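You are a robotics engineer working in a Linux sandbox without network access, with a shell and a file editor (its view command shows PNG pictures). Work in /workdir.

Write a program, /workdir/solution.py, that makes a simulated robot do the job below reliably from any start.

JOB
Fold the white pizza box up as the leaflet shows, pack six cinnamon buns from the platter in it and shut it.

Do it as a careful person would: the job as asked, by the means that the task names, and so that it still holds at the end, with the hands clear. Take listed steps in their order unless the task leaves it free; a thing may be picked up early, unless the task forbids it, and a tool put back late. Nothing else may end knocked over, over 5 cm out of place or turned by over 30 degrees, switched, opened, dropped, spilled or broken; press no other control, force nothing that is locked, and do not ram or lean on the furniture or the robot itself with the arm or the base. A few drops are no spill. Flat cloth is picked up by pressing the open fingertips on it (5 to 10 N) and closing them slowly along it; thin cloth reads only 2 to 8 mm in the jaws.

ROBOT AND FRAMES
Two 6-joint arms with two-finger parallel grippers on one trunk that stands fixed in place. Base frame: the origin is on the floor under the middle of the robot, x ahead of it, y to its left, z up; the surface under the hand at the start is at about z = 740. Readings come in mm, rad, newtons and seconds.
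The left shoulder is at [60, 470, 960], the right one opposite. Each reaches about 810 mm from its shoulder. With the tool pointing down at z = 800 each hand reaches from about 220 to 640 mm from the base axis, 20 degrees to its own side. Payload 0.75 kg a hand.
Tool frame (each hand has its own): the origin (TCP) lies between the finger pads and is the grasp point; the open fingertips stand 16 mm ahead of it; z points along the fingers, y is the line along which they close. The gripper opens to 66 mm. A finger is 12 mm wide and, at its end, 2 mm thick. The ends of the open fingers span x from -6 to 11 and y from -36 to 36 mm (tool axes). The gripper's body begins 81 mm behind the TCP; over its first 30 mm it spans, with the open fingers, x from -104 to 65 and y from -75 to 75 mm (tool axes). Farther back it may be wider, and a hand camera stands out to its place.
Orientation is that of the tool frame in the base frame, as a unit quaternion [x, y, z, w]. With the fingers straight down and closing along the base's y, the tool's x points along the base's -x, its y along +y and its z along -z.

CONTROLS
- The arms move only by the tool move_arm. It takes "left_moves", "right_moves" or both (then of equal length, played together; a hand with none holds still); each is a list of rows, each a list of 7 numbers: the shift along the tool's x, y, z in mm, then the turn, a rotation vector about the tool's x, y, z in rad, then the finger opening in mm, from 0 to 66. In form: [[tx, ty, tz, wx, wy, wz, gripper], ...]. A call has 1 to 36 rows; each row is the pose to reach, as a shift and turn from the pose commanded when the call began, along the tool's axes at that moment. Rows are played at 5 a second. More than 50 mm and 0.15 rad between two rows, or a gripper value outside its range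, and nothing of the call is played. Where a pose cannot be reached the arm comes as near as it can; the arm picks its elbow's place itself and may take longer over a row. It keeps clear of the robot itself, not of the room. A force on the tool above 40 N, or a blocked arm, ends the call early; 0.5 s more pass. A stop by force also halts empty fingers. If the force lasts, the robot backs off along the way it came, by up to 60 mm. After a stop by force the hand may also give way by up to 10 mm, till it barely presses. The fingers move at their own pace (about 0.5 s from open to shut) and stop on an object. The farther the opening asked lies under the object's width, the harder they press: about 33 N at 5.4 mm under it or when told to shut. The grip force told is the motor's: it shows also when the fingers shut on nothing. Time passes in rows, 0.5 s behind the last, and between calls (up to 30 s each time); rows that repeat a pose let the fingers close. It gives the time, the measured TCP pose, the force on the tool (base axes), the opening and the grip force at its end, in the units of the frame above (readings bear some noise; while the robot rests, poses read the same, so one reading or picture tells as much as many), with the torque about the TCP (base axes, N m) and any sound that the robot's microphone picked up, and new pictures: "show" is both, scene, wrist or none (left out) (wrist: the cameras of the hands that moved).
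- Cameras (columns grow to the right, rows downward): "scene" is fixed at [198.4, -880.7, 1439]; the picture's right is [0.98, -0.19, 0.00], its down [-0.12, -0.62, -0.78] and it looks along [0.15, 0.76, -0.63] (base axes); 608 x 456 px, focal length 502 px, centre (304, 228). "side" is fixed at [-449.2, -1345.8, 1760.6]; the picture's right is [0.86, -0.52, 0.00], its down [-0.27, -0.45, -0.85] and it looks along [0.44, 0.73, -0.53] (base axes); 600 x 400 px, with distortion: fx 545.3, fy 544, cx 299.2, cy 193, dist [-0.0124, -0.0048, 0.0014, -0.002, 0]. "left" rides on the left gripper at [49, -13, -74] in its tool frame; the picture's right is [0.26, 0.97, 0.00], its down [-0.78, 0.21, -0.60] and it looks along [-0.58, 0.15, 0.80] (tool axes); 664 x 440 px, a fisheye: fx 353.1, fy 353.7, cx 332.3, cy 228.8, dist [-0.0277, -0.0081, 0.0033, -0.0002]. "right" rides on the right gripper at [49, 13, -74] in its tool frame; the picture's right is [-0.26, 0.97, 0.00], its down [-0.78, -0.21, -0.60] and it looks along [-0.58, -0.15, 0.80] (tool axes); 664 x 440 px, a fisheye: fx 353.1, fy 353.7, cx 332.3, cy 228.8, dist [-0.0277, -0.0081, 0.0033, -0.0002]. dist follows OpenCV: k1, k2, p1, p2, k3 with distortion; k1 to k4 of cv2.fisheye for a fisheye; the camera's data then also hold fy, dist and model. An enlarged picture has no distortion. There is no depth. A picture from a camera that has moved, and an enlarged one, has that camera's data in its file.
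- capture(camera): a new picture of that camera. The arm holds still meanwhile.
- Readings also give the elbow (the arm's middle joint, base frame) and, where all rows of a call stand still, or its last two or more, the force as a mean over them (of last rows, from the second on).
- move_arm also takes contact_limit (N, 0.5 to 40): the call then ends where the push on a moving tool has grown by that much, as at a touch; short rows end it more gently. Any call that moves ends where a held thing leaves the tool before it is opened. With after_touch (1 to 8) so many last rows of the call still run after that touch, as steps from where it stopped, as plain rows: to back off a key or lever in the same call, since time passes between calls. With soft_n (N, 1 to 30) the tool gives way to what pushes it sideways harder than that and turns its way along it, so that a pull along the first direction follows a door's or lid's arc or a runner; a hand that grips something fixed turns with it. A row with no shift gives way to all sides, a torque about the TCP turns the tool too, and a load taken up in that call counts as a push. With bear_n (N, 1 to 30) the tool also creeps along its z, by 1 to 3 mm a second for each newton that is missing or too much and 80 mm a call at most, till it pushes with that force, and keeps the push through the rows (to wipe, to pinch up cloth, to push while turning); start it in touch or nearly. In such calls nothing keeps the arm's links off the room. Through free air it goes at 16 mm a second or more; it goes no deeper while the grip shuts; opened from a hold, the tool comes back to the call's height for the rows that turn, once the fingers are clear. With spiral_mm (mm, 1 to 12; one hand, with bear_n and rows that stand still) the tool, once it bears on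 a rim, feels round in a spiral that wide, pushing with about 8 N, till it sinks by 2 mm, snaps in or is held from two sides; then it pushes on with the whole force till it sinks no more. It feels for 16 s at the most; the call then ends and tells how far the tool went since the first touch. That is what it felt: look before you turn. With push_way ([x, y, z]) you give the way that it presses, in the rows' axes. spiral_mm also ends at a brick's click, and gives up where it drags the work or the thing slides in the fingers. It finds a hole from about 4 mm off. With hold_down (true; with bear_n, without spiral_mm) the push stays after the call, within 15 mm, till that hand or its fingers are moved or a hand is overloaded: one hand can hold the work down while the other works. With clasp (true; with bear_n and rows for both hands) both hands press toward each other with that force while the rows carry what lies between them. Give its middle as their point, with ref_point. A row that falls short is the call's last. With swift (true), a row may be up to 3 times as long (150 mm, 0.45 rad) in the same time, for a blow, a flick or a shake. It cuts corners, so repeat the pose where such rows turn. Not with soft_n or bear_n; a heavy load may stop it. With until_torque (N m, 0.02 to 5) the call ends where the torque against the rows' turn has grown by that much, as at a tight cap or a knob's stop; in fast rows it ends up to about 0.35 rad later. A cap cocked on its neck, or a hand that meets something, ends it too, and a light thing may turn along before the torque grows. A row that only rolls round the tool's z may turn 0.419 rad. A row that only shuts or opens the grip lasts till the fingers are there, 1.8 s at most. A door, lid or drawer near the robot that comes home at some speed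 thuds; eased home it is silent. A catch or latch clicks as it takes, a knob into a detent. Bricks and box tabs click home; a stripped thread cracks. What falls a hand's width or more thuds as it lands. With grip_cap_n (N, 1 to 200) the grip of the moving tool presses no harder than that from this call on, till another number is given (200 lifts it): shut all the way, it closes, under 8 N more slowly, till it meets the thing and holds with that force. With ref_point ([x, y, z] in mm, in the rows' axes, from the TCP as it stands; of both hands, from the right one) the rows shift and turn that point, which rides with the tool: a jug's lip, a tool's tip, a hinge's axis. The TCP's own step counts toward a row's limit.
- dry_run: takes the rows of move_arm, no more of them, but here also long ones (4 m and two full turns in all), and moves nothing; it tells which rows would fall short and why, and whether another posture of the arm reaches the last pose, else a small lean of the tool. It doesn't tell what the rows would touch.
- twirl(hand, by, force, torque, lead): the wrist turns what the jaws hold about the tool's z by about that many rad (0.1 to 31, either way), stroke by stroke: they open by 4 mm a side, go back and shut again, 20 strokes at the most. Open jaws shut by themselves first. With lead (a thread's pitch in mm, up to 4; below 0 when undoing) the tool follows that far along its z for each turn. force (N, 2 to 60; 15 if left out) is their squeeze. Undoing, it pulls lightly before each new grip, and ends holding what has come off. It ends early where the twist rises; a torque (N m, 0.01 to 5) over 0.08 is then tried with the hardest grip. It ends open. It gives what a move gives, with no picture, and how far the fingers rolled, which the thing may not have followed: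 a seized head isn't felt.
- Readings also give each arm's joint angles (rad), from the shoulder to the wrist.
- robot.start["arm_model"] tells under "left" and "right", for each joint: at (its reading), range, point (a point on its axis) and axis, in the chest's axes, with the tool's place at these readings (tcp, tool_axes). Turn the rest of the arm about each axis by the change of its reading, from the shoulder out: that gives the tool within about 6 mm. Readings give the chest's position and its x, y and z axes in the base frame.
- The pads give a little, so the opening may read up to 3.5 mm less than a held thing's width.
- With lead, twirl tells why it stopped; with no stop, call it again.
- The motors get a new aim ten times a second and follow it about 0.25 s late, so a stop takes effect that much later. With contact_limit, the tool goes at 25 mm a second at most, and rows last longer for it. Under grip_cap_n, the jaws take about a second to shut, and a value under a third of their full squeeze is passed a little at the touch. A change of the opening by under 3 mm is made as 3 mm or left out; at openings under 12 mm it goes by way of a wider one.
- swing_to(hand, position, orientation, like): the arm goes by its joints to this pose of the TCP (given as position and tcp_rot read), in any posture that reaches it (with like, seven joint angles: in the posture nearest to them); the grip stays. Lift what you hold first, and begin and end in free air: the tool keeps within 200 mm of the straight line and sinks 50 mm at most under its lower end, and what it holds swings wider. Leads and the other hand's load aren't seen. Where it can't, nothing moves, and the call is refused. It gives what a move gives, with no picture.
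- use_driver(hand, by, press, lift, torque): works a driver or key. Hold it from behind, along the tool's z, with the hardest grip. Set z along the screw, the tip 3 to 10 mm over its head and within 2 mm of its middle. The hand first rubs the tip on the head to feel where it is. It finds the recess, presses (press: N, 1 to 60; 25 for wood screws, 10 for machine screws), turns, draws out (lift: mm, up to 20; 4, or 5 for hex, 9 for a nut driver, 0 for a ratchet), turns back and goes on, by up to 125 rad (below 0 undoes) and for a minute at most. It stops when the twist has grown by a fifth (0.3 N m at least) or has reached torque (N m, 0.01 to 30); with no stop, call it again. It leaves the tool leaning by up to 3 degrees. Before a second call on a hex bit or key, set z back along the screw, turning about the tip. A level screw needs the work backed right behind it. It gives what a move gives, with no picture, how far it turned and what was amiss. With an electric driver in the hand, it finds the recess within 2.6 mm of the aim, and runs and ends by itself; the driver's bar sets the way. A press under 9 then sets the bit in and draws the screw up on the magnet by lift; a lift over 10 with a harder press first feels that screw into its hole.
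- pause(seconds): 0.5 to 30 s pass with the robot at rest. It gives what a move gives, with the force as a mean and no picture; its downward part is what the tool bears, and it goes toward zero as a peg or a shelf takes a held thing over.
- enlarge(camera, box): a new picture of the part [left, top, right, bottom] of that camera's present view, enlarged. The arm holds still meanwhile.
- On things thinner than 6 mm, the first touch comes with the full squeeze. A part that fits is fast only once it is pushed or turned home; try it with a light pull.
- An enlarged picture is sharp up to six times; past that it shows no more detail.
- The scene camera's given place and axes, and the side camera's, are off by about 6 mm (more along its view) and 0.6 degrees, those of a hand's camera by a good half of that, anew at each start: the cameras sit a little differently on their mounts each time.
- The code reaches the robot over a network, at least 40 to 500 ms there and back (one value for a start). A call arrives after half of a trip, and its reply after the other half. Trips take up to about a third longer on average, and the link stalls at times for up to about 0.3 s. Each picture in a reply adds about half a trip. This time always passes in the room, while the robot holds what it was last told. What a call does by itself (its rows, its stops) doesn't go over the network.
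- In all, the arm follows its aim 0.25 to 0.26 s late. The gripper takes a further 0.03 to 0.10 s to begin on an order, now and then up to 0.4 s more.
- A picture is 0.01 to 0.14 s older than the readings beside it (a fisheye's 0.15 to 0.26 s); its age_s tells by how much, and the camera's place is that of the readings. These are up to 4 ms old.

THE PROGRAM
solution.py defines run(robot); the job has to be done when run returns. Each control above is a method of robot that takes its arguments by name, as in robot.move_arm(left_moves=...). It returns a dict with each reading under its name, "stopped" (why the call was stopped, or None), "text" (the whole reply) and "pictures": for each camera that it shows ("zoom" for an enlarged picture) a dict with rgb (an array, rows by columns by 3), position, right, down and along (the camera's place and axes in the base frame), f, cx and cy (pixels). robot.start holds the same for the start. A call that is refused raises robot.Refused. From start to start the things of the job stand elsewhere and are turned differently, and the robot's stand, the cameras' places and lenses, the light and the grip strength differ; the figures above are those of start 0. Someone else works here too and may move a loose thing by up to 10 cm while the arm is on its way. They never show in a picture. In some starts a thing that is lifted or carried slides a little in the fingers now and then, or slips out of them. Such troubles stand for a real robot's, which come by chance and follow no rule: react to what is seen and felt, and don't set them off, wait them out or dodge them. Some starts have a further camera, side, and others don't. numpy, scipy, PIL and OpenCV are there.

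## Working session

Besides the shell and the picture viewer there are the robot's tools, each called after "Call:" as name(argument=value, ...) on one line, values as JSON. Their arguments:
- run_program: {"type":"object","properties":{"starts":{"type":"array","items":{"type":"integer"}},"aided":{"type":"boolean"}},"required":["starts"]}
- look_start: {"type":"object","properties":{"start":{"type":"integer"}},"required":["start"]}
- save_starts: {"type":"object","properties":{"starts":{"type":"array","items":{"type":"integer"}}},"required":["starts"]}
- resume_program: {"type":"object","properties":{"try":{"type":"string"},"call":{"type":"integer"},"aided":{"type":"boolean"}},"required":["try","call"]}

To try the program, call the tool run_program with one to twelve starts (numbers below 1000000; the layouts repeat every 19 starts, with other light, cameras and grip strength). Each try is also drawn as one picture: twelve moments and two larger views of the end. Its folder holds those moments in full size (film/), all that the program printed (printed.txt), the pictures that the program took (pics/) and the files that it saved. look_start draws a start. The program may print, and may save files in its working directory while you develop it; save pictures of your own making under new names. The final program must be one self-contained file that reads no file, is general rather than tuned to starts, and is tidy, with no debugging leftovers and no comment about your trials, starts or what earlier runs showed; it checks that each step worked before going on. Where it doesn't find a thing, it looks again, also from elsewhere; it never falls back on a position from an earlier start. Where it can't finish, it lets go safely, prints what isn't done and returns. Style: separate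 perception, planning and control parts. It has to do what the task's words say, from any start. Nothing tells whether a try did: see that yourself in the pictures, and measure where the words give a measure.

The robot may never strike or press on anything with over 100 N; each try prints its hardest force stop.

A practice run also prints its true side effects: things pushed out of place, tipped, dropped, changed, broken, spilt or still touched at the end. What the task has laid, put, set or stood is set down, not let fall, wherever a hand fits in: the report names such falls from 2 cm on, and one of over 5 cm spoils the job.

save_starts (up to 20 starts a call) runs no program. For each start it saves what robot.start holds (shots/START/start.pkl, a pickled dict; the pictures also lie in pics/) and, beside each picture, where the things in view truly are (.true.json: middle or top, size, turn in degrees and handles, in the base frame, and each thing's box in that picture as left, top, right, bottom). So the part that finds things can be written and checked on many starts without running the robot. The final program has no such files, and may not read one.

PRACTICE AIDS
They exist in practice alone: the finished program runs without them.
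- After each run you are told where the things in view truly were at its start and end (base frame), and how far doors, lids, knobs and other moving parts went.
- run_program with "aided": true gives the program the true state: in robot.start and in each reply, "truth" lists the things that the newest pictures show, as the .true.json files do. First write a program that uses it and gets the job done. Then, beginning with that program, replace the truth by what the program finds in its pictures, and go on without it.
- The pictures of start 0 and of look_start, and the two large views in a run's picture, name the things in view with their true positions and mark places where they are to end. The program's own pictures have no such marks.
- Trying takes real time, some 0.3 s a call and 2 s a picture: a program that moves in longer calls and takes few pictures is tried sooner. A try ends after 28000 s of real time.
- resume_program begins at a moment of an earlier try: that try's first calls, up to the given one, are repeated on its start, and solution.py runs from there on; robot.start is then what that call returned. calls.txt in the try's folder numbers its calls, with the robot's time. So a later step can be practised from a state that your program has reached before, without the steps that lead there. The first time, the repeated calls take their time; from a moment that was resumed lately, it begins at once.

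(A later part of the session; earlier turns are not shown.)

```bash
cd /workdir && cat src/d_control.py
```

```text
# ======================================================================================
# Control
# ======================================================================================

class Stopped(Exception):
    """A move ended before its last row."""


class Arm:
    """Moves one hand to true poses, allowing for joint offsets, sag and friction."""

    SAG = np.array([0, 2.75, 3.1, 12, 9, 0]) / 1000             # rad per N m of the arm's own weight
    FRICTION = np.array([4.2, 0.5, 0, 3, 2, 6]) / 1000          # rad
    LOAD_FRICTION = np.array([0, 1.75, 2.5, 0, 0, 0]) / 1000    # rad per N m
    STIFFNESS = np.array([130, 215, 210, 80, 130, 30.0])        # N m per rad
    LOAD_TRIM = np.array([50, 40, 28, 25, 25, 20]) / 1000       # rad; about 15 N at the fingertips

    other, carrying, pressing, clicks = None, False, False, 0

    def __init__(self, robot, side):
        self.robot, self.side, self.kinematics = robot, side, Kinematics(side)
        self.reading, self.opening, self.way = robot.start, OPEN, np.zeros(6)
        self.given_mount = np.linalg.inv(self.read_pose) @ given_place(robot.start["pictures"][side])
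        self.set_calibration(np.zeros(6), self.given_mount)
        self.rest_here()

    def set_calibration(self, offsets, mount):
        self.offsets, self.mount = offsets, mount

    @property
    def read_pose(self):
        return pose(self.reading[f"{self.side}_position"],
                    Rotation.from_quat(self.reading[f"{self.side}_tcp_rot"]).as_matrix())

    @property
    def joints(self):
        return self.kinematics.inverse(self.read_pose)

    @property
    def pose(self):
        return self.kinematics.forward(self.joints + self.offsets)

    @property
    def goal(self):
        return self.kinematics.forward(self.aim + self.offsets)

    @property
    def gap(self):
        return self.reading[f"{self.side}_finger_gap"]

    def rest_here(self):
        """Take the present pose as the goal, and reckon the command that holds the free arm there."""
        self.aim, self.trim = self.joints, np.zeros(6)
        self.command = self.command_for(self.pose, np.zeros(3))

    def command_for(self, target, push):
        """The pose to command so that the hand comes to a true pose and pushes there."""
        joints = self.kinematics.inverse(target) - self.offsets
        moved, self.pressing = abs(joints - self.aim) > 0.0006, bool(np.any(push))
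        self.way, self.aim = np.where(moved, np.sign(joints - self.aim), self.way), np.where(moved, joints, self.aim)
        tool, axes, points = self.kinematics.chain(joints)
        torque = np.cross(axes, (carry(tool, [0, 0, TIP_Z]) - points) / 1000) @ push
        weight = self.kinematics.gravity(joints)
        friction = (self.FRICTION + self.LOAD_FRICTION * abs(weight - torque)) * self.way
        return self.kinematics.forward(joints - self.SAG * weight + friction + torque / self.STIFFNESS + self.trim)

    def note(self, reading):
        """Take in a reply, and tell why its call ended early. That puts the command on the measured pose."""
        self.reading, self.clicks = reading, self.clicks + len(re.findall(r"heard:.*click", reading["text"]))
        why = reading["stopped"] or next((key for key in reading if "out of reach" in key), None)
        if why:
            self.aim, self.command = self.joints, self.read_pose
        if reading["stopped"]:
            self.other.reading = reading
            self.other.command = self.other.read_pose
        return why

    def call(self, rows, **options):
        return self.note(self.robot.move_arm(**{f"{self.side}_moves": np.array(rows, float).tolist()}, **options))

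    def press_again(self, command):
        rows = [[*twist_between(self.command, step), self.opening] for step in poses_between(self.command, command, 48, 0.145)]
        self.command = command
        self.call(rows)

    def send(self, rows, **options):
        """Play rows and tell how many are done. Card that slides from between the fingers is no reason to stop."""
        others_command = self.other.command
        why = self.call(rows, **options)
        if not why:
            return len(rows)
        if self.reading["stopped"] and self.other.pressing:
            self.other.press_again(others_command)
        if self.carrying or "left the tool" not in why:
            raise Stopped(why)
        row = re.search(r"row (\d+)", why)
        return max(1, int(row[1]) - 1 if row else len(rows) - 1)

    def rows_between(self, start, end):
        """Commands that lead from one to another in steps that a row allows and the joints can follow."""
        swing = abs(self.kinematics.inverse(end) - self.kinematics.inverse(start)).max()
        turn = np.linalg.norm(twist_between(start, end)[3:])
        return poses_between(start, end, 48, np.clip(turn * 0.3 / max(swing, 1e-6), 0.02, 0.145))

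    def play(self, poses, grips=None, push=(0, 0, 0), **options):
        """Go through true poses, one to a row, pushing with the given force."""
        grips = np.clip(np.broadcast_to(self.opening if grips is None else grips, len(poses)), 0, OPEN)
        steps = [(self.command_for(target, force), grip)
                 for target, grip, force in zip(poses, grips, np.broadcast_to(push, (len(poses), 3)))]
        while steps:
            starts = [self.command] + [command for command, _ in steps]
            steps = [(step, grip) for start, (command, grip) in zip(starts, steps)
                     for step in self.rows_between(start, command)]
            rows = [[*twist_between(self.command, step), grip] for step, grip in steps[:36]]
            self.command, self.opening = steps[len(rows) - 1]
            steps = steps[self.send(rows, **options):]
        self.aim = self.kinematics.inverse(poses[-1]) - self.offsets

    def move(self, target, grip=None, step=30, turn=0.1, **options):
        self.play(poses_between(self.goal, target, step, turn) + [target], grip, **options)

    def travel(self, target, grip=None, step=44, **options):
        """A long move through free air: the TCP goes straight, while the joints pick the way to turn."""
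        start, joints = self.goal, self.kinematics.inverse(target) - self.offsets
        path = [self.kinematics.forward(self.aim + share * (joints - self.aim) + self.offsets)
                for share in np.linspace(0, 1, 21)]
        turn = sum(np.linalg.norm(twist_between(a, b)[3:]) for a, b in zip(path, path[1:]))
        count = int(max(np.linalg.norm(target[:3, 3] - start[:3, 3]) / step, turn / 0.13)) + 1
        poses = [pose(start[:3, 3] + share * (target[:3, 3] - start[:3, 3]),
                      self.kinematics.forward(self.aim + share * (joints - self.aim) + self.offsets)[:3, :3])
                 for share in np.arange(1, count + 1) / count]
        self.play(poses + [target], grip, **options)
        miss = np.linalg.norm(self.pose[:3, 3] - target[:3, 3])
        if miss > 3:
            self.rest_here()
        if miss > 8:
            self.move(target)

    def grip(self, opening, **options):
        self.opening = opening
        self.send([[0, 0, 0, 0, 0, 0, opening]], **options)

    def wait(self, seconds):
        self.send([[0, 0, 0, 0, 0, 0, self.opening]] * int(5 * seconds))

    def tips_in(self, frame, finger=0.0):
        """Where the point between the fingertips is in a frame; with `finger` at -1 or 1, one fingertip."""
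        return carry(np.linalg.inv(frame) @ self.pose, [TIP_X, finger * self.gap / 2, TIP_Z])

    def error(self):
        twist = twist_between(self.goal, self.pose)
        return max(np.linalg.norm(twist[:3]), 140 * np.linalg.norm(twist[3:]))

    def settle(self, tolerance=0.8, limit=0.006, tries=3):
        """Trim the command until the hand is where it should be."""
        for _ in range(tries):
            if self.error() < tolerance:
                return
            error = self.aim - self.joints
            error[abs(error) < 0.0008] = 0
            self.trim = np.clip(self.trim + error * np.where(np.sign(error) == self.way, 0.9, 0.5), -limit, limit)
            self.way = np.where(error != 0, np.sign(error), self.way)
            self.play([self.goal] * 2)

    def follow(self, poses, grips, tolerance=3):
        """Go through poses against a load that yields, pushing harder where the hand lags."""
        for target, grip in zip(poses, grips):
            self.play([target], grip)
            self.settle(tolerance, self.LOAD_TRIM, 2)

    def capture(self):
        """A picture of the hand's camera, and the joint readings that go with it."""
        data = self.robot.capture(camera=self.side)["pictures"][self.side]
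        return data, self.kinematics.inverse(given_place(data) @ np.linalg.inv(self.given_mount))

    def picture(self, data=None, joints=None):
        if data is None:
            data, joints = self.capture()
        tool = self.kinematics.forward(joints + self.offsets)
        return Picture(data, tool @ self.mount, finger_hulls(tool, self.gap))


def together(*moves):
    """Play (arm, poses, openings, push) for both hands in one call."""
    rows = {}
    for arm, poses, grips, push in moves:
        commands, grips = [arm.command_for(target, push) for target in poses], np.broadcast_to(grips, len(poses))
        rows[f"{arm.side}_moves"] = [[*map(float, twist_between(arm.command, command)), float(grip)]
                                     for command, grip in zip(commands, grips)]
        arm.command, arm.opening = commands[-1], grips[-1]
    reading = arm.robot.move_arm(**rows)
    for why in [arm.note(reading) for arm, *_ in moves]:
        if why:
            raise Stopped(why)


PRESS = (0, 0, -20)


def touch_down(arm, tool, opening, tolerance=0.8, **options):
    """Come down from above to a pose on the card and press there."""
    arm.move(raised(tool, 4), opening, step=28, **options)
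    arm.settle(tolerance)
    arm.play([raised(tool, 1.5), tool, tool, tool], push=[(0, 0, 0)] * 2 + [PRESS] * 2)


def lift_clear(arm, height=CLEAR):
    """Raise the hand straight up until its fingertips are clear of the box."""
    for _ in range(3):
        with contextlib.suppress(Stopped):
            arm.move(raised(arm.goal, max(0, TABLE + height + TIP_Z - arm.goal[2, 3])), step=36)
        if arm.error() > 6:
            arm.rest_here()
        if arm.pose[2, 3] > TABLE + min(height, 200):
            return
    raise Stopped(f"the {arm.side} hand can't rise")


def drag(arm, frame, shift):
    """Slide the box over the table under the pressing fingertips."""
    start, lag = frame @ DRAG, 7
    arm.travel(raised(start, CLEAR), OPEN)
    arm.move(start)
    arm.play([start] * 2, push=(0, 0, -12))
    arm.move(pose([*(shift + lag * unit(shift)), 0]) @ start, step=10, push=(0, 0, -12))


def slide_by_side(arm, side, frame, goal):
    """Take a standing side between the fingers and slide the box to another place."""
    arm.travel(raised(frame @ handle(side), CLEAR - 24), 56)
    arm.move(frame @ handle(side))
    arm.grip(0, grip_cap_n=18)
    try:
        arm.move(goal @ handle(side), step=14, turn=0.05)
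    finally:
        arm.grip(56)


def square_side(arm, side, frame):
    """Stand a side upright between the fingers; its crease's friction then keeps most of that."""
    arm.travel(raised(frame @ handle(side), CLEAR - 24), 56)
    arm.move(frame @ handle(side))
    arm.grip(0, grip_cap_n=12)
    arm.grip(44)


class Pinch:
    """One go at a crease: the hand rocks about the fingertip that presses beside it, and the other lifts the flap."""

    def __init__(self, arm, frame, crease, box):
        self.arm, self.frame, self.crease = arm, frame, crease
        self.angle, self.overhang = crease.angle(box), crease.overhang(box)
        self.flat, self.folds_over = self.angle < 14, self.angle > 50 and crease.overfold is not None
        if self.folds_over:
            self.inset = min(crease.length - 5, 61 - self.overhang)
        else:
            self.inset = min(crease.insets[not self.flat], 62 - self.overhang)
        self.tilt = -np.degrees(2.7 / (self.inset + crease.length)) if self.flat else -2.0
        self.gap, self.lean = min(OPEN, self.inset + self.overhang + 6), crease.side_lean(arm, frame, self.inset)

    def hand(self, tilt, gap):
        return self.frame @ self.crease.hand(self.inset, tilt, gap, 0, self.lean)

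    def rock(self, *stages, squeeze=None, **options):
        """Each stage is (tilt, gap, most degrees to a row). The fingers answer sooner than the arm, so they wait a row."""
        rows = [(self.tilt, self.gap)]
        for tilt, gap, pace in stages:
            count = int(np.ceil(max(1, abs(tilt - rows[-1][0]) / pace, abs(gap - rows[-1][1]) / 5)))
            rows += list(np.linspace(rows[-1], (tilt, gap), count + 1)[1:])
        self.tilt, self.gap = rows[-1]
        grips = [gap for _, gap in rows] if squeeze is None else squeeze
        self.arm.play([self.hand(*row) for row in rows[1:] + rows[-1:]], grips, PRESS, **options)

    def raise_flap(self):
        span = self.inset + self.overhang
        squeeze = span - 24 if self.flat else 0
        self.rock((self.tilt, span + 0.5, 1), grip_cap_n=12 if self.flat else 8)
        if self.flat:
            self.arm.grip(squeeze)
            gap = self.arm.gap
            if gap > squeeze + 6:
                self.rock((1, gap, 0.7), (6, gap, 1.2), (16, gap, 2), squeeze=squeeze)
        else:
            self.rock((self.tilt, span - 2.5, 1), (self.tilt, span - 2.5, 1), squeeze=squeeze)
            self.rock((16, self.arm.gap, 3), squeeze=squeeze)
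        for tilt in (28, 41, min(self.crease.tilt, 54 - abs(self.lean) / 4 if self.angle < 28 else 48)):
            if self.arm.gap < (max(self.gap - 8, squeeze + 4) if squeeze else 5):
                return
            self.rock((tilt, self.arm.gap, 3), squeeze=squeeze)

    def fold_over(self):
        slope, tilt = 180 - self.crease.overfold, 42
        gap = (self.inset * sin(slope) + CARD / 2) / sin(slope + tilt)
        self.rock((20, min(self.gap, self.inset + 12), 6), (tilt, gap, 6), grip_cap_n=25)
        if self.crease.pressed and self.inset > 38:
            lift = np.array([2, 5, 8, 8, 8, 4, 0])
            poses = [self.frame @ self.crease.hand(self.inset - k * cos(tilt), tilt, gap - k, k * 0.3, self.lean) for k in lift]
            self.arm.play(poses, gap - lift, np.outer(1 + lift / 11, PRESS))

    def let_go(self):
        self.tilt, self.gap = self.crease.tilt_of(np.linalg.inv(self.frame) @ self.arm.pose), self.arm.gap
        self.rock((max(self.tilt - 8, -1.5), min(OPEN, self.gap + 6), 6), (-1.5, OPEN, 7))

    def run(self):
        touch_down(self.arm, self.hand(self.tilt, self.gap), self.gap)
        with contextlib.suppress(Stopped):
            self.fold_over() if self.folds_over else self.raise_flap()
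        self.let_go()


def sweep_ear(arm, frame, ear):
    start, opening = ear.hand(ear.SWEEP[0])
    arm.travel(raised(frame @ start, CLEAR), opening, grip_cap_n=25)
    touch_down(arm, frame @ start, opening, 1.5)
    poses, openings = zip(*ear.path())
    arm.play([frame @ tool for tool in poses], openings, PRESS)


def hold_down(arm, tool, opening=0):
    """Press the fingertips on the card, and stay so."""
    arm.travel(raised(tool, CLEAR), opening, grip_cap_n=20)
    arm.move(tool)
    arm.play([tool] * 2, push=PRESS)


def hold_front_wall(arm, frame):
    """Lay the closed fingers across the front wall and press it down, and stay so."""
    arm.travel(raised(frame @ ON_RIDGE, 45), 0, grip_cap_n=20)
    arm.move(frame @ ON_RIDGE, step=15)
    arm.play([frame @ ON_RIDGE] * 2, push=PRESS)


def sweep_back_ear(arm, frame, ear):
    start = frame @ ear.hand(-35)
    arm.travel(raised(start, CLEAR - ear.HEIGHT), 0, grip_cap_n=20)
    arm.move(start)
    arm.play([frame @ tool for tool in ear.path()])


class WallLock:
    """Both hands stand the front wall up, roll the inner wall down over the ears and press its tabs into their slots."""

    def __init__(self, left, right, frame):
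        self.left, self.right, self.frame = left, right, frame

    def follow(self, path):
        self.left.follow([self.frame @ tool for tool, _ in path], [opening for _, opening in path])

    def stand_up(self, wall):
        """The left hand raises the wall and then bears on its inner part, which holds the box as well."""
        start = self.frame @ RollOver.approach(wall)
        self.left.travel(raised(start, CLEAR), OPEN, grip_cap_n=25)
        self.left.move(start)
        self.left.settle(1.5)
        self.follow(RollOver.raising(wall))
        tool, opening = RollOver.clamp()
        self.left.play([self.frame @ tool] * 6, opening, [(0, -2, -8)] * 3 + [(0, -4, -20)] * 3)

    def square_sides(self):
        """The inner wall passes the ears' corners only if the sides stand upright."""
        lift_clear(self.right)
        for sign in (1, -1):
            tool, opening = RollOver.squaring(sign)
            self.right.travel(raised(self.frame @ tool, CLEAR - 24), 56)
            self.right.move(self.frame @ tool)
            self.right.settle(1.5)
            self.right.grip(opening, grip_cap_n=12)
            self.right.grip(44)
            lift_clear(self.right)
        hold_down(self.right, self.frame @ RollOver.HOLD, 10)

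    def roll(self):
        """True if the inner wall has come to lie against the ears."""
        self.left.play([self.left.pose] * 2, self.left.gap, (0, -2, -6))
        self.follow(RollOver.rolling())
        self.left.grip(0)
        self.left.trim = np.zeros(6)
        return self.left.gap < 15

    def press(self, tool, forces):
        with contextlib.suppress(Stopped):
            for force in forces:
                self.right.play([raised(tool, -force / 8)] * 3, 0, (0, 0, -force))
                if self.right.reading["right_force"][2] > 35:
                    break

    def seat(self):
        """The left hand squeezes the tabs over the slots and lets them go while the right one presses. True at a click."""
        left, right, clicks = self.left, self.right, self.left.clicks + self.right.clicks
        left.grip(13)
        left.move(self.frame @ RollOver.astride(RollOver.MIDDLE, 10), step=8)
        left.settle(1.5, left.LOAD_TRIM)
        left.play([self.frame @ RollOver.astride(RollOver.MIDDLE, 5)] * 3, 13, (0, 0, -16))
        left.grip(0, grip_cap_n=5)
        middle = left.tips_in(self.frame)[1]
        ridge = self.frame @ RollOver.on_ridge(middle - 4)
        lift_clear(right, 120)
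        right.travel(pose([0, -90, 50]) @ ridge, 0, grip_cap_n=20)
        right.travel(raised(ridge, 20))
        right.move(raised(ridge, 6))
        right.settle(1)
        self.press(ridge, [14])
        left.grip(15)
        left.play([self.frame @ RollOver.astride(middle, 14, 2)] * 3, 15)
        for squeeze in (9, 12, 9, 16):
            self.press(ridge, [16])
            left.grip(0, grip_cap_n=squeeze)
            self.press(ridge, [20, 23, 26, 28])
            left.grip(15)
            left.wait(1)
            if left.clicks + right.clicks > clicks:
                break
        right.move(raised(ridge, 20))
        right.travel(pose([0, -90, 50]) @ ridge)
        return left.clicks + right.clicks > clicks

    def run(self, wall):
        """True if the tabs clicked. The left hand ends wide open, so that a wall that springs back doesn't cling to it."""
        try:
            self.stand_up(wall)
            self.square_sides()
            return self.roll() and self.seat()
        finally:
            self.left.trim = np.zeros(6)
            self.left.grip(OPEN)


def raise_lid(arm, frame, flap):
    """Carry the lid up by its flap until the back wall stands, and back to where it will rest."""
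    start = frame @ Lid.by_flap(0, flap)
    before = start @ pose([0, 0, -45])
    arm.travel(raised(before, 60), 30)
    arm.move(before)
    arm.settle(1.5)
    arm.move(start)
    arm.grip(0, grip_cap_n=10)
    try:
        if arm.gap > 1.3:
            arm.play([frame @ Lid.by_flap(slope, flap) for slope in (*range(5, 101, 5), *range(94, 44, -7))])
    finally:
        arm.grip(36)
        arm.move(arm.goal @ pose([0, 0, -50]))


class Shutting:
    """The right hand swings the lid over and backs the box, and the left one tucks the flap in and presses the lid home."""

    OVER, LINE, LEAN = 58.0, 71.5, 55.0     # the lid's angle before the tuck; the v at which the left hand goes down

    def __init__(self, left, right, left_frame, right_frame):
        self.left, self.right, self.left_frame, self.right_frame = left, right, left_frame, right_frame

    def fingers_at(self, points):
        return [self.left_frame @ Lid.hand(point, self.LEAN) for point in points]

    def both(self, points, left_push, lids, right_push):
        poses, openings = zip(*[Lid.from_behind(90 + lid) for lid in lids])
        turn = self.left_frame[:3, :3]
        together((self.left, self.fingers_at(points), 0, turn @ left_push),
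                 (self.right, [self.right_frame @ tool for tool in poses], openings, turn @ right_push))

    def swing_over(self, slope):
        poses, openings = zip(*map(Lid.from_behind, [*np.arange(slope - 8, 90 + self.OVER, 5)] + [90 + self.OVER] * 2))
        before = self.right_frame @ poses[0] @ pose([0, 0, -90])
        self.right.travel(raised(before, 60), OPEN, grip_cap_n=20)
        self.right.move(before)
        self.right.move(self.right_frame @ poses[0])
        self.right.play([self.right_frame @ tool for tool in poses], openings)

    def bend_flap(self):
        """Returns how far the box has given way."""
        self.left.move(raised(self.left_frame @ ON_RIDGE, 8))
        self.left.play(self.fingers_at([(90, 70), (118, 85), (120, 125), (118, 170), (88, 170), Lid.on_flap(56, 25)]))
        backstop = self.right.tips_in(self.right_frame, -1)[1]
        for flaps in ((35, 45, 55, 62), (68, 74, 80, 80)):
            push = (flaps[-1] - 40) / 10 * np.array([0, -sin(flaps[-1] + self.OVER - 90), -cos(flaps[-1] + self.OVER - 90)])
            self.both([Lid.on_flap(self.OVER, flap) for flap in flaps], push, [self.OVER] * 4, (0, -push[1], -1))
        return backstop

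    def tuck(self):
        """True if the flap has gone down inside the front wall."""
        backstop = self.bend_flap()
        line = self.LINE
        for lids in ((60, 62, 64, 66), (68, 70, 72, 72), (74, 76, 76.5, 76.5)):
            line = self.LINE + np.clip(self.right.tips_in(self.right_frame, -1)[1] - backstop, -8, 2)
            points = [(line, Lid.on_flap(lid, np.interp(lid, (58, 66, 76), (82, 96, 102)))[1]) for lid in lids]
            self.both(points, (0, -5, -1), np.subtract(lids, 2), (0, 5, 0))
        for _ in range(3):
            self.both([(line, 61)] * 4, (0, -5, 0), (78, 80, 81, 81), (0, 4, -5))
            if self.right.tips_in(self.right_frame, 1)[2] < Lid.point(90, 78, 55, -CARD / 2)[1]:
                self.both([(78, 63), (86, 66), (96, 70), (108, 80), (108, 100)], (0, 0, 0), [81] * 5, (0, 0, -5))
                return True
            line -= 3
            self.both([(line, 61)] * 3, (0, -5, 0), [72] * 3, (0, 5, 0))
        self.left.play(self.fingers_at([(80, 63), (100, 70), (125, 80)]))
        return False

    def press_home(self):
        on_lid = [Lid.point(90, lid, 148, -CARD / 2) for lid in (72, 75, 78, 81, 84, 84)]
        self.left.play(self.fingers_at([(100, 115), *on_lid]))
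        self.right.move(raised(self.right.goal, 40), OPEN)
        lift_clear(self.right, 170)
        for force in (1, 4, 8, 12):
            self.left.play(self.fingers_at([(61, 64), (61, 60), (61, 58), (61, 58)]), push=(0, 0, -force))
            if self.left.tips_in(self.left_frame)[2] < 59.5:
                break
        self.left.move(raised(self.left.goal, 12), step=4)

    def run(self, slope):
        hold_front_wall(self.left, self.left_frame)
        self.swing_over(slope)
        if self.tuck():
            self.press_home()


BUN_GRIP = 4.0


def holds_bun(arm):
    return abs(arm.gap - 2 * BUN_RADIUS) < 7


def move_bun(arm, source, target):
    """Carry a bun between two tool poses, just high enough to pass the walls. False if it didn't get there."""
    def over(tool):
        return raised(tool, TABLE + 82 - tool[2, 3])

    def set_down(tool):
        arm.travel(over(tool), step=36)
        arm.move(raised(tool, 30), step=25)
        arm.settle(1.2)
        arm.move(raised(tool, 1), step=10)

    arm.move(source @ pose([0, 0, -40]), OPEN)
    arm.settle(1.2)
    arm.move(source, step=15)
    arm.grip(0, grip_cap_n=BUN_GRIP)
    arm.carrying = arrived = holds_bun(arm)
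    try:
        if arm.carrying:
            arm.move(over(source), step=20)
            set_down(target)
    except Stopped:
        arrived = False
        if holds_bun(arm):
            arm.move(over(arm.goal), step=20)
            set_down(source)
    finally:
        arm.carrying = False
        arm.grip(min(OPEN, max(arm.gap + 6, Packing.RELEASE - 1)))
    return arrived
```

```bash
cd /workdir && cat src/e_job.py; cat dev/h.py; cat dev/build.py; cat dev/y.py
```

```text
# ======================================================================================
# The job
# ======================================================================================

PARKED = {"left": pose([300, 280, 1040], DOWN), "right": pose([310, -540, 1040], DOWN)}


class Job:
    def __init__(self, robot):
        self.robot, self.left, self.right = robot, Arm(robot, "left"), Arm(robot, "right")
        self.box, self.frame, self.room = Box(0, 0, 0), None, None

    # ---- Looking

    def park(self, arm):
        lift_clear(arm, 200)
        arm.travel(PARKED[arm.side], OPEN)

    def stand_by(self, arm):
        lift_clear(arm)
        arm.travel(pose([300, 150, 930], rot_z(-30) @ DOWN))

    def fixed_pictures(self):
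        for camera in ("scene", "side"):
            if camera in self.robot.start["pictures"]:
                yield Picture(self.robot.capture(camera=camera)["pictures"][camera])

    def survey(self):
        """Find the blank, calibrate both arms on it, and map what else stands on the table."""
        self.park(self.left)
        for attempt in range(4):
            pictures = itertools.chain(self.fixed_pictures(), [self.right.picture()])
            self.box = max((find_blank(picture, self.box) for picture in pictures), key=lambda found: found[1])[0]
            shots = {arm: [] for arm in (self.left, self.right)}
            for arm, other in ((self.right, self.left), (self.left, self.right)):
                for view in calibration_views(arm, self.box):
                    arm.travel(view, OPEN)
                    shots[arm].append(arm.capture())
                self.park(arm)
            if self.calibrate_on(shots):
                pictures = [arm.picture(*shot) for arm in shots for shot in shots[arm]]
                self.room = Room(standing_things(pictures, self.box), self.look_for_platter())
                return
        raise Failed("the flat blank was not found")

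    def calibrate_on(self, shots):
        sightings = []
        for arm in shots:
            for data, joints in shots[arm]:
                picture = arm.picture(data, joints)
                covariance = sight_blank(picture, self.box)
                if covariance is not None:
                    sightings.append((arm, joints, np.linalg.inv(self.box.frame) @ picture.place, covariance))
        if any(sum(sighting[0] is arm for sighting in sightings) < 4 for arm in shots):
            return False
        fingers = {arm: sight_fingers([data for data, _ in shots[arm]], arm.given_mount, arm.gap) for arm in shots}
        self.box, misfits = calibrate(list(shots), sightings, fingers, self.box)
        self.frame = self.box.frame
        return misfits.max() < 4

    def look_for_platter(self):
        for x, y in ((300, 130), (380, 130), (320, 240), (330, 30)):
            self.left.travel(pose([x, y, 1030], DOWN), OPEN)
            platter = find_platter(self.left.picture())
            if platter is not None:
                return platter
        raise Failed("the platter was not found")

    def hover(self, arm, spot=(0, -20, 0), yaw=None, height=290):
        """Bring a hand's camera over a spot of the box."""
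        yaw = (90 if arm is self.right else -60) if yaw is None else yaw
        lift_clear(arm)
        arm.travel(view_pose(arm, carry(self.box.frame, spot), rot_z(yaw) @ DOWN, height, 14), OPEN)

    def look(self, arm, worked=()):
        """Bring the box up to date from where the hand is; failing that, search for it from farther off."""
        found = track_box(arm.picture(), self.box, worked)
        spot = self.box.moved(0, 0, 0).corners(worked or ["base"]).mean(0) * [0.7, 0.7, 0]
        for yaw, height in ((None, 300), (0, 360), (40 if arm is self.right else -90, 340)):
            if found is None:
                self.hover(arm, spot, yaw, height)
                picture = arm.picture()
                found = (track_box(picture, self.box, worked, 40, 12)
                         or track_box(picture, find_blank(picture, self.box)[0], worked, 40, 12))
        if found is None:
            raise Failed("the box was lost from sight")
        self.box, self.frame = found

    # ---- Placing the box

    @contextlib.contextmanager
    def working(self, arm):
        """However a move at the box ends, the hand comes clear of it."""
        with contextlib.suppress(Stopped):
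            yield
        lift_clear(arm)

    def make_room(self, hands):
        """Slide the box until the hands' poses are within reach and clear of everything. True if it was moved."""
        later = [(self.right, tool) for hand in ("left", "right") for tool in Ear(hand, "front").key_poses()]
        for attempt in range(5):
            if self.room.margin(self.box, hands) > 5:
                break
            movers = [(None, DRAG)] + [(side, handle(side)) for side in ("left side", "right side")
                                       if self.box.angles[side] > 60
                                       and self.room.margin(self.box, [(self.right, handle(side))]) > -3]
            options = [(*self.room.best_place(self.box, hands, (self.right, tool), bool(side), later), side)
                       for side, tool in movers]
            goal, _, side = max(options, key=lambda option: option[1] + 3 * bool(option[2]))
            shift = np.array([goal.x - self.box.x, goal.y - self.box.y])
            if np.linalg.norm(shift) < 4 and abs(goal.yaw - self.box.yaw) < 2:
                break
            with self.working(self.right):
                if side:
                    slide_by_side(self.right, side, self.frame, goal.frame)
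                else:
                    drag(self.right, self.frame, shift)
            self.box = goal
            self.hover(self.right)
            self.look(self.right)
        if self.room.margin(self.box, hands) < -12:
            raise Failed("there is no room to work on the box")
        return attempt > 0

    # ---- Folding

    def fold(self, crease):
        """Work a crease until its flap stays up."""
        arm, folded_over, hovering = self.right, 0, False
        for _ in range(9):
            if self.make_room([(arm, tool) for tool in crease.key_poses()]) or not hovering:
                arm.travel(self.frame @ crease.hand(7, 0, OPEN, CLEAR), OPEN)
                self.look(arm)
            pinch = Pinch(arm, self.frame, crease, self.box)
            with self.working(arm):
                arm.travel(raised(pinch.hand(pinch.tilt, pinch.gap), 75), pinch.gap)
                pinch.run()
            self.look(arm, [crease.name])
            folded_over, hovering = folded_over + pinch.folds_over, True
            if crease.angle(self.box) > crease.goal - 3 * max(0, folded_over - 1):
                return
        raise Failed(f"the {crease.name} would not stay up")

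    def roomiest_first(self, parts):
        return sorted(parts, key=lambda part: -self.room.margin(self.box, [(self.right, tool) for tool in part.key_poses()]))

    def fold_sides(self):
        for side in self.roomiest_first(SIDES):
            self.fold(side)

    def fold_back_ears(self):
        for ear in self.roomiest_first([BackEar("right"), BackEar("left")]):
            for _ in range(3):
                self.make_room([(self.left, ear.HOLD)] + [(self.right, tool) for tool in ear.key_poses()])
                self.hover(self.right, (0, -60, 0), 0)
                self.look(self.right)
                with self.working(self.left), self.working(self.right):
                    hold_down(self.left, self.frame @ ear.HOLD)
                    sweep_back_ear(self.right, self.frame, ear)
                self.stand_by(self.left)
                self.box = self.box.bent({ear.name: 88.0})
                self.hover(self.right, (0, -60, 0), 0)
                self.look(self.right, [ear.name])
                if self.box.angles[ear.name] > 83:
                    break
            else:
                raise Failed(f"the {ear.name} would not stay in")

    def fold_ears(self, end):
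        arm = self.right
        for ear in self.roomiest_first([Ear("right", end), Ear("left", end)]):
            for _ in range(4):
                self.make_room([(arm, tool) for tool in ear.key_poses()])
                self.hover(arm, ear.middle, 0, 230)
                self.look(arm)
                with self.working(arm):
                    sweep_ear(arm, self.frame, ear)
                self.hover(arm, ear.middle, 0, 230)
                self.look(arm, [ear.name])
                if self.box.angles[ear.name] > 72:
                    break
            else:
                raise Failed(f"the {ear.name} would not stay in")
"""dev harness: logging proxy + checkpoints around final.py"""
import sys,pickle,time,traceback,os
sys.path.insert(0,'/workdir/dev')
import final
from final import *
np.set_printoptions(suppress=True,precision=1,linewidth=170)
LOG=open('log.txt','w')
def log(*a): print(*a,file=LOG,flush=True)
def short(n): return ''.join(w[0] for w in n.split())
def angles(r):
    o=[]
    for t in r.get('truth') or []:
        n=t['name']
        if n=='white pizza box': o.append('[%.0f %.0f %.0f %.0f t%s]'%(*t['centre'],(t['yaw']%360)-180,t['tilt']))
        elif 'now' in t and abs(t['now'])>1.5: o.append('%s %.0f'%(short(n[16:]),t['now']))
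    return ' '.join(o[:1]+sorted(o[1:]))
def show(b): return None if b is None else '[%.1f %.1f %.1f] '%(b.x,b.y,b.yaw)+' '.join(sorted('%s %.0f'%(short(n),a) for n,a in b.angles.items() if abs(a)>1.5))
class Proxy:
    verbose=False
    def __init__(s,robot,n=0):
        s._r=robot;s.n=n;s.start=robot.start;s.Refused=robot.Refused;s.last=robot.start;s.known={};s.note(robot.start)
    def note(s,r):
        s.last=r; s.t=r.get('t',getattr(s,'t',0))
        for t in r.get('truth') or []:
            if t['name']=='white pizza box': s.known['box']=t
            elif 'now' in t: s.known[t['name'][16:]]=t['now']
    def truth(s):
        t=s.known['box']; return Box(t['centre'][0],t['centre'][1],t['yaw']%360-180,{h:s.known.get(h,0.) for h in HINGES})
    def __getattr__(s,k):
        f=getattr(s._r,k)
        def g(**kw):
            s.n+=1; r=f(**kw); s.note(r)
            snd=[l for l in r['text'].split('\n') if 'ound' in l or 'heard' in l]
            if k=='move_arm' and (s.verbose or r['stopped'] or snd):
                h='left' if 'left_moves' in kw else 'right'
                log('  .',s.n,h[0],'t%.0f'%r['t'],'F%.0f,%.0f,%.0f'%tuple(r[h+'_force']),'g',r[h+'_finger_gap'],r[h+'_grasp_force'],(r['stopped'] or '')[:100],snd or '',angles(r))
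            return r
        return g
def tips(A):
    T=A.pose;g=A.gap/2
    return 'h%.1f,%.1f'%tuple((T@[TIP_X,y,16,1])[2]-740 for y in (-g,g))
def st(A,tag=''):
    r=A.reading; log(tag,A.side[0],'t%.0f'%r['t'],'e%.0f,%.0f,%.0f'%tuple(A.pose[:3,3]-A.goal[:3,3]),'F%.0f,%.0f,%.0f'%tuple(r[A.side+'_force']),'g',A.gap,r[A.side+'_grasp_force'],angles(r))
SC={}
def zoom(robot,X,half=110,cam='scene'):
    if cam not in SC: SC[cam]=robot.capture(camera=cam)['pictures'][cam]
    p=SC[cam]
    d=np.array(X)-p['position']; z=d@p['along']; q=np.array([p['f']*(d@p['right'])/z+p['cx'],p['f']*(d@p['down'])/z+p['cy']]); w=half*p['f']/z
    H,W=p['rgb'].shape[:2]; q=np.clip(q,[w,w*.75],[W-w,H-w*.75])
    r=robot.enlarge(camera=cam,box=[int(q[0]-w),int(q[1]-w*.75),int(q[0]+w),int(q[1]+w*.75)]); log('   zoom',angles(r)); return r
class P(pickle.Pickler):
    def persistent_id(s,o): return 'robot' if isinstance(o,Proxy) else None
def stages(robot,init,L,stop=None):
    t=robot.start.get('t',0); robot=Proxy(robot)
    key=lambda r:'/workdir/dev/ck/%.1f_%.1f_%.1f.pkl'%(r['t'],r['right_position'][0],r['left_position'][0])
    if t>0.5:
        import glob; num=lambda f:np.array(f.split('/')[-1][:-4].split('_'),float); f=min(glob.glob('/workdir/dev/ck/*_*.pkl'),key=lambda f:abs(num(f)-num(key(robot.start)))@[3,1,1])
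        u=pickle.Unpickler(open(f,'rb')); u.persistent_load=lambda _:robot
        J,robot.n,robot.known,last=u.load(); i=[n for n,_ in L].index(last)+1
    else: J=init(robot); i=0
    for name,f in L[i:]:
        log('==',name); t0=time.time()
        try: f(J)
        except Exception:
            log(''.join(traceback.format_exc().splitlines(True)[-7:])); zoom(robot,robot.truth().frame[:3,3],220); return
        r=robot.pause(seconds=0.5)
        P(open(key(r),'wb')).dump((J,robot.n,robot.known,name)); log('CKPT',name,'call',robot.n,'t%.0f'%r['t'],'real %.0f'%(time.time()-t0),angles(r))
        if name==stop: break
def spy():
    """log what the job sees beside the truth"""
    def wrap(cls,name,after=None,before=None):
        f=getattr(cls,name)
        def g(*a,**k):
            if before: before(*a,**k)
            r=f(*a,**k)
            if after: after(r,*a,**k)
            return r
        setattr(cls,name,g)
    def looked(r,J,arm,*a,**k):
        T=J.robot.truth(); b=J.box; seen={t['name'][16:] for t in J.robot.last.get('truth') or []}
        d=' '.join('%s %.0f/%.0f'%(short(n),b.angles[n],T.angles[n]) for n in HINGES if n in seen and (abs(b.angles[n]-T.angles[n])>3.5 or (a and n in a[0])))
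        log('look',J.robot.n,arm.side[0],'t%.0f'%J.robot.t,'[%.0f %.0f %.0f] d%.0f,%.0f,%.0f'%(T.x,T.y,T.yaw,b.x-T.x,b.y-T.y,b.yaw-T.yaw),'z%.1f a%.1f,%.1f'%(J.frame[2,3]-740,*np.degrees(J.frame[2,:2])),d)
        if hasattr(final,'_last'): pickle.dump(final._last+(T,),open('look%03d.pkl'%J.robot.n,'wb'))
    wrap(Job,'look',looked)
    def tb(r,picture,box,*a):
        final._last=(picture.data,picture.place,picture.fingers,box,a)
        if r is None: log('   LOST'); pickle.dump(final._last+(None,),open('lost%d.pkl'%(time.time()%1e5),'wb'))
    wrap(final,'track_box',tb)
    def pic(r,s,data,place=None,fingers=()): s.data=data; s.fingers=fingers
    wrap(Picture,'__init__',pic)
    wrap(final,'drag',before=lambda arm,f,sh:log('drag',sh))
    wrap(final,'slide_by_side',before=lambda arm,side,f,g:log('slide',side,g[:2,3],'%.0f'%np.degrees(np.arctan2(g[1,0],g[0,0]))))
    wrap(final,'touch_down',lambda r,arm,*a,**k:log('   down','e%.1f,%.1f,%.1f'%tuple(arm.pose[:3,3]-arm.goal[:3,3]),'F%.0f'%arm.reading[arm.side+'_force'][2],tips(arm)))
    wrap(Pinch,'let_go',before=lambda s:log('   top tilt %.0f g %.0f'%(s.tilt,s.arm.gap),' '.join('%s %.0f'%(short(n),s.arm.robot.known.get(n,-99)) for n in [s.crease.name])))
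    rh=Arm.rest_here
    def rest(s):
        if hasattr(s,'aim'): log('   rezero',s.side[0],'%.0f,%.0f,%.0f'%tuple(s.pose[:3,3]-s.goal[:3,3]))
        rh(s)
    Arm.rest_here=rest
    pl=Arm.play
    def play(s,poses,grips=None,push=(0,0,0),**k):
        pl(s,poses,grips,push,**k)
        if np.shape(push)==(7,3): st(s,'   pressed')
    Arm.play=play
    wrap(final,'calibrate',lambda r,arms,*a:log('cal',show(r[0]),r[1],*[np.degrees(A.offsets) for A in arms]))
import glob
open('/workdir/dev/final.py','w').write(''.join(open(f).read() for f in sorted(glob.glob('/workdir/src/*.py'))))
from h import *
def vh(J,A):
    F=np.linalg.inv(J.robot.truth().frame)@A.pose; return ' '.join('(%.0f,%.0f)'%tuple(carry(F,[TIP_X,k*A.gap/2,TIP_Z])[1:]) for k in (-1,1))
def side(J): zoom(J.robot,carry(J.box.frame,[0,-30,70]),230)
def nop(J): pass
def wings(J):
    for c in J.roomiest_first(WINGS): J.fold(c)
    J.fold(FLAP)
def lift(J):
    R,L=J.right,J.left; J.robot.verbose=False
    J.make_room([(L,ON_RIDGE),(R,Lid.by_flap(0)),(R,Lid.by_flap(100))]); J.hover(R,(0,-150,0),0); J.look(R)
    hold_front_wall(L,J.frame); st(L,'hold '+vh(J,L))
    F=J.frame; T=F@Lid.by_flap(0)
    R.travel(raised(T@pose([0,0,-45]),60),30); R.move(T@pose([0,0,-45])); R.settle(1.5); R.move(T); R.grip(0,grip_cap_n=10); st(R,'grip')
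    for a in (5,30,55,80):
        R.play([F@Lid.by_flap(a+k) for k in (0,5,10,15,20)]); st(R,'lift')
    side(J); R.play([F@Lid.by_flap(a) for a in range(94,44,-7)]); st(R,'back')
    R.grip(36); st(R,'open'); R.move(R.goal@pose([0,0,-50])); st(R,'off'); side(J)
    J.box=J.box.bent({'lid':3.,'back wall':40.}); J.hover(R,(0,-150,0),0,400); J.look(R,['back wall']); log(show(J.box))
def sweep(J):
    R=J.right; F=J.frame; a0=J.box.angles['back wall']+.75*J.box.angles['lid']-8
    T=F@Lid.from_behind(a0)[0]
    R.travel(raised(T@pose([0,0,-90]),60),OPEN); R.move(T@pose([0,0,-90])); R.move(T); st(R,'under')
    P=np.r_[np.arange(a0,148,5),148,148]
    for k in range(0,len(P),8):
        p,g=zip(*[Lid.from_behind(a) for a in P[k:k+8]]); R.play([F@t for t in p],g,grip_cap_n=20); st(R,'%.0f '%P[k:k+8][-1]+vh(J,R))
    side(J)
def both(J,tag): st(J.right,tag+' R'+vh(J,J.right)); st(J.left,'    L'+vh(J,J.left))
def tuck(J):
    R,L=J.right,J.left; F=J.frame
    def at(p): return F@Lid.hand(p,55)
    L.move(raised(F@ON_RIDGE,8)); 
    top=Lid.on_flap(56,25)
    L.play([at(p) for p in ((90,70),(118,85),(120,120),(115,top[1]+8),(top[0]+8,top[1]+8),top)]); both(J,'above')
    p,g=Lid.from_behind(148)
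    for fs in ((35,45,55,62),(68,74,80,80)):
        f=fs[-1]; N=4*(f-40)/40; n=np.array([0,-sin(148+f-180),-cos(148+f-180)])*N
        together((L,[at(Lid.on_flap(58,k)) for k in fs],0,F[:3,:3]@n),(R,[F@p]*4,g,F[:3,:3]@[0,-n[1],-3])); both(J,'arc %d'%f)
    side(J)
    for lids in ((60,62,64,66),(68,70,72,72),(74,76,76,76)):
        P=[Lid.from_behind(90+a) for a in lids]
        together((L,[at((73,Lid.on_flap(a,np.interp(a,(58,66,76),(82,96,102)))[1])) for a in lids],0,F[:3,:3]@[0,-5,-1]),
                 (R,[F@p for p,g in P],[g for p,g in P],F[:3,:3]@[0,4,-3])); both(J,'down %d'%lids[-1])
        if lids[-1]==72: zoom(J.robot,carry(F,[0,70,70]),140,'side')
def down(J):
    R,L=J.right,J.left; F=J.frame; J.robot.verbose=False
    def at(p): return F@Lid.hand(p,55)
    P=[Lid.from_behind(90+a) for a in (77,79,80,81,81)]
    together((L,[at(p) for p in ((78,63),(86,66),(96,70),(108,80),(108,100))],0,(0,0,0)),(R,[F@p for p,g in P],[g for p,g in P],(0,0,-6))); both(J,'L off')
    L.move(at((100,115))); L.move(at(Lid.point(90,72,148,-CARD/2))); 
    L.play([at(Lid.point(90,a,148,-CARD/2)) for a in (75,78,81,84,84)]); both(J,'84')
    R.move(raised(R.goal,40),OPEN); lift_clear(R,170)
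    L.play([at(Lid.point(90,a,148,-CARD/2)) for a in (86,88,90,90,90)],push=(0,0,-3)); both(J,'90')
    L.play([L.goal]*3,push=(0,0,-7)); both(J,'press')
    L.move(raised(L.goal,12),step=3); st(L,'ease'); lift_clear(L,130); J.robot.pause(seconds=5); side(J)
```

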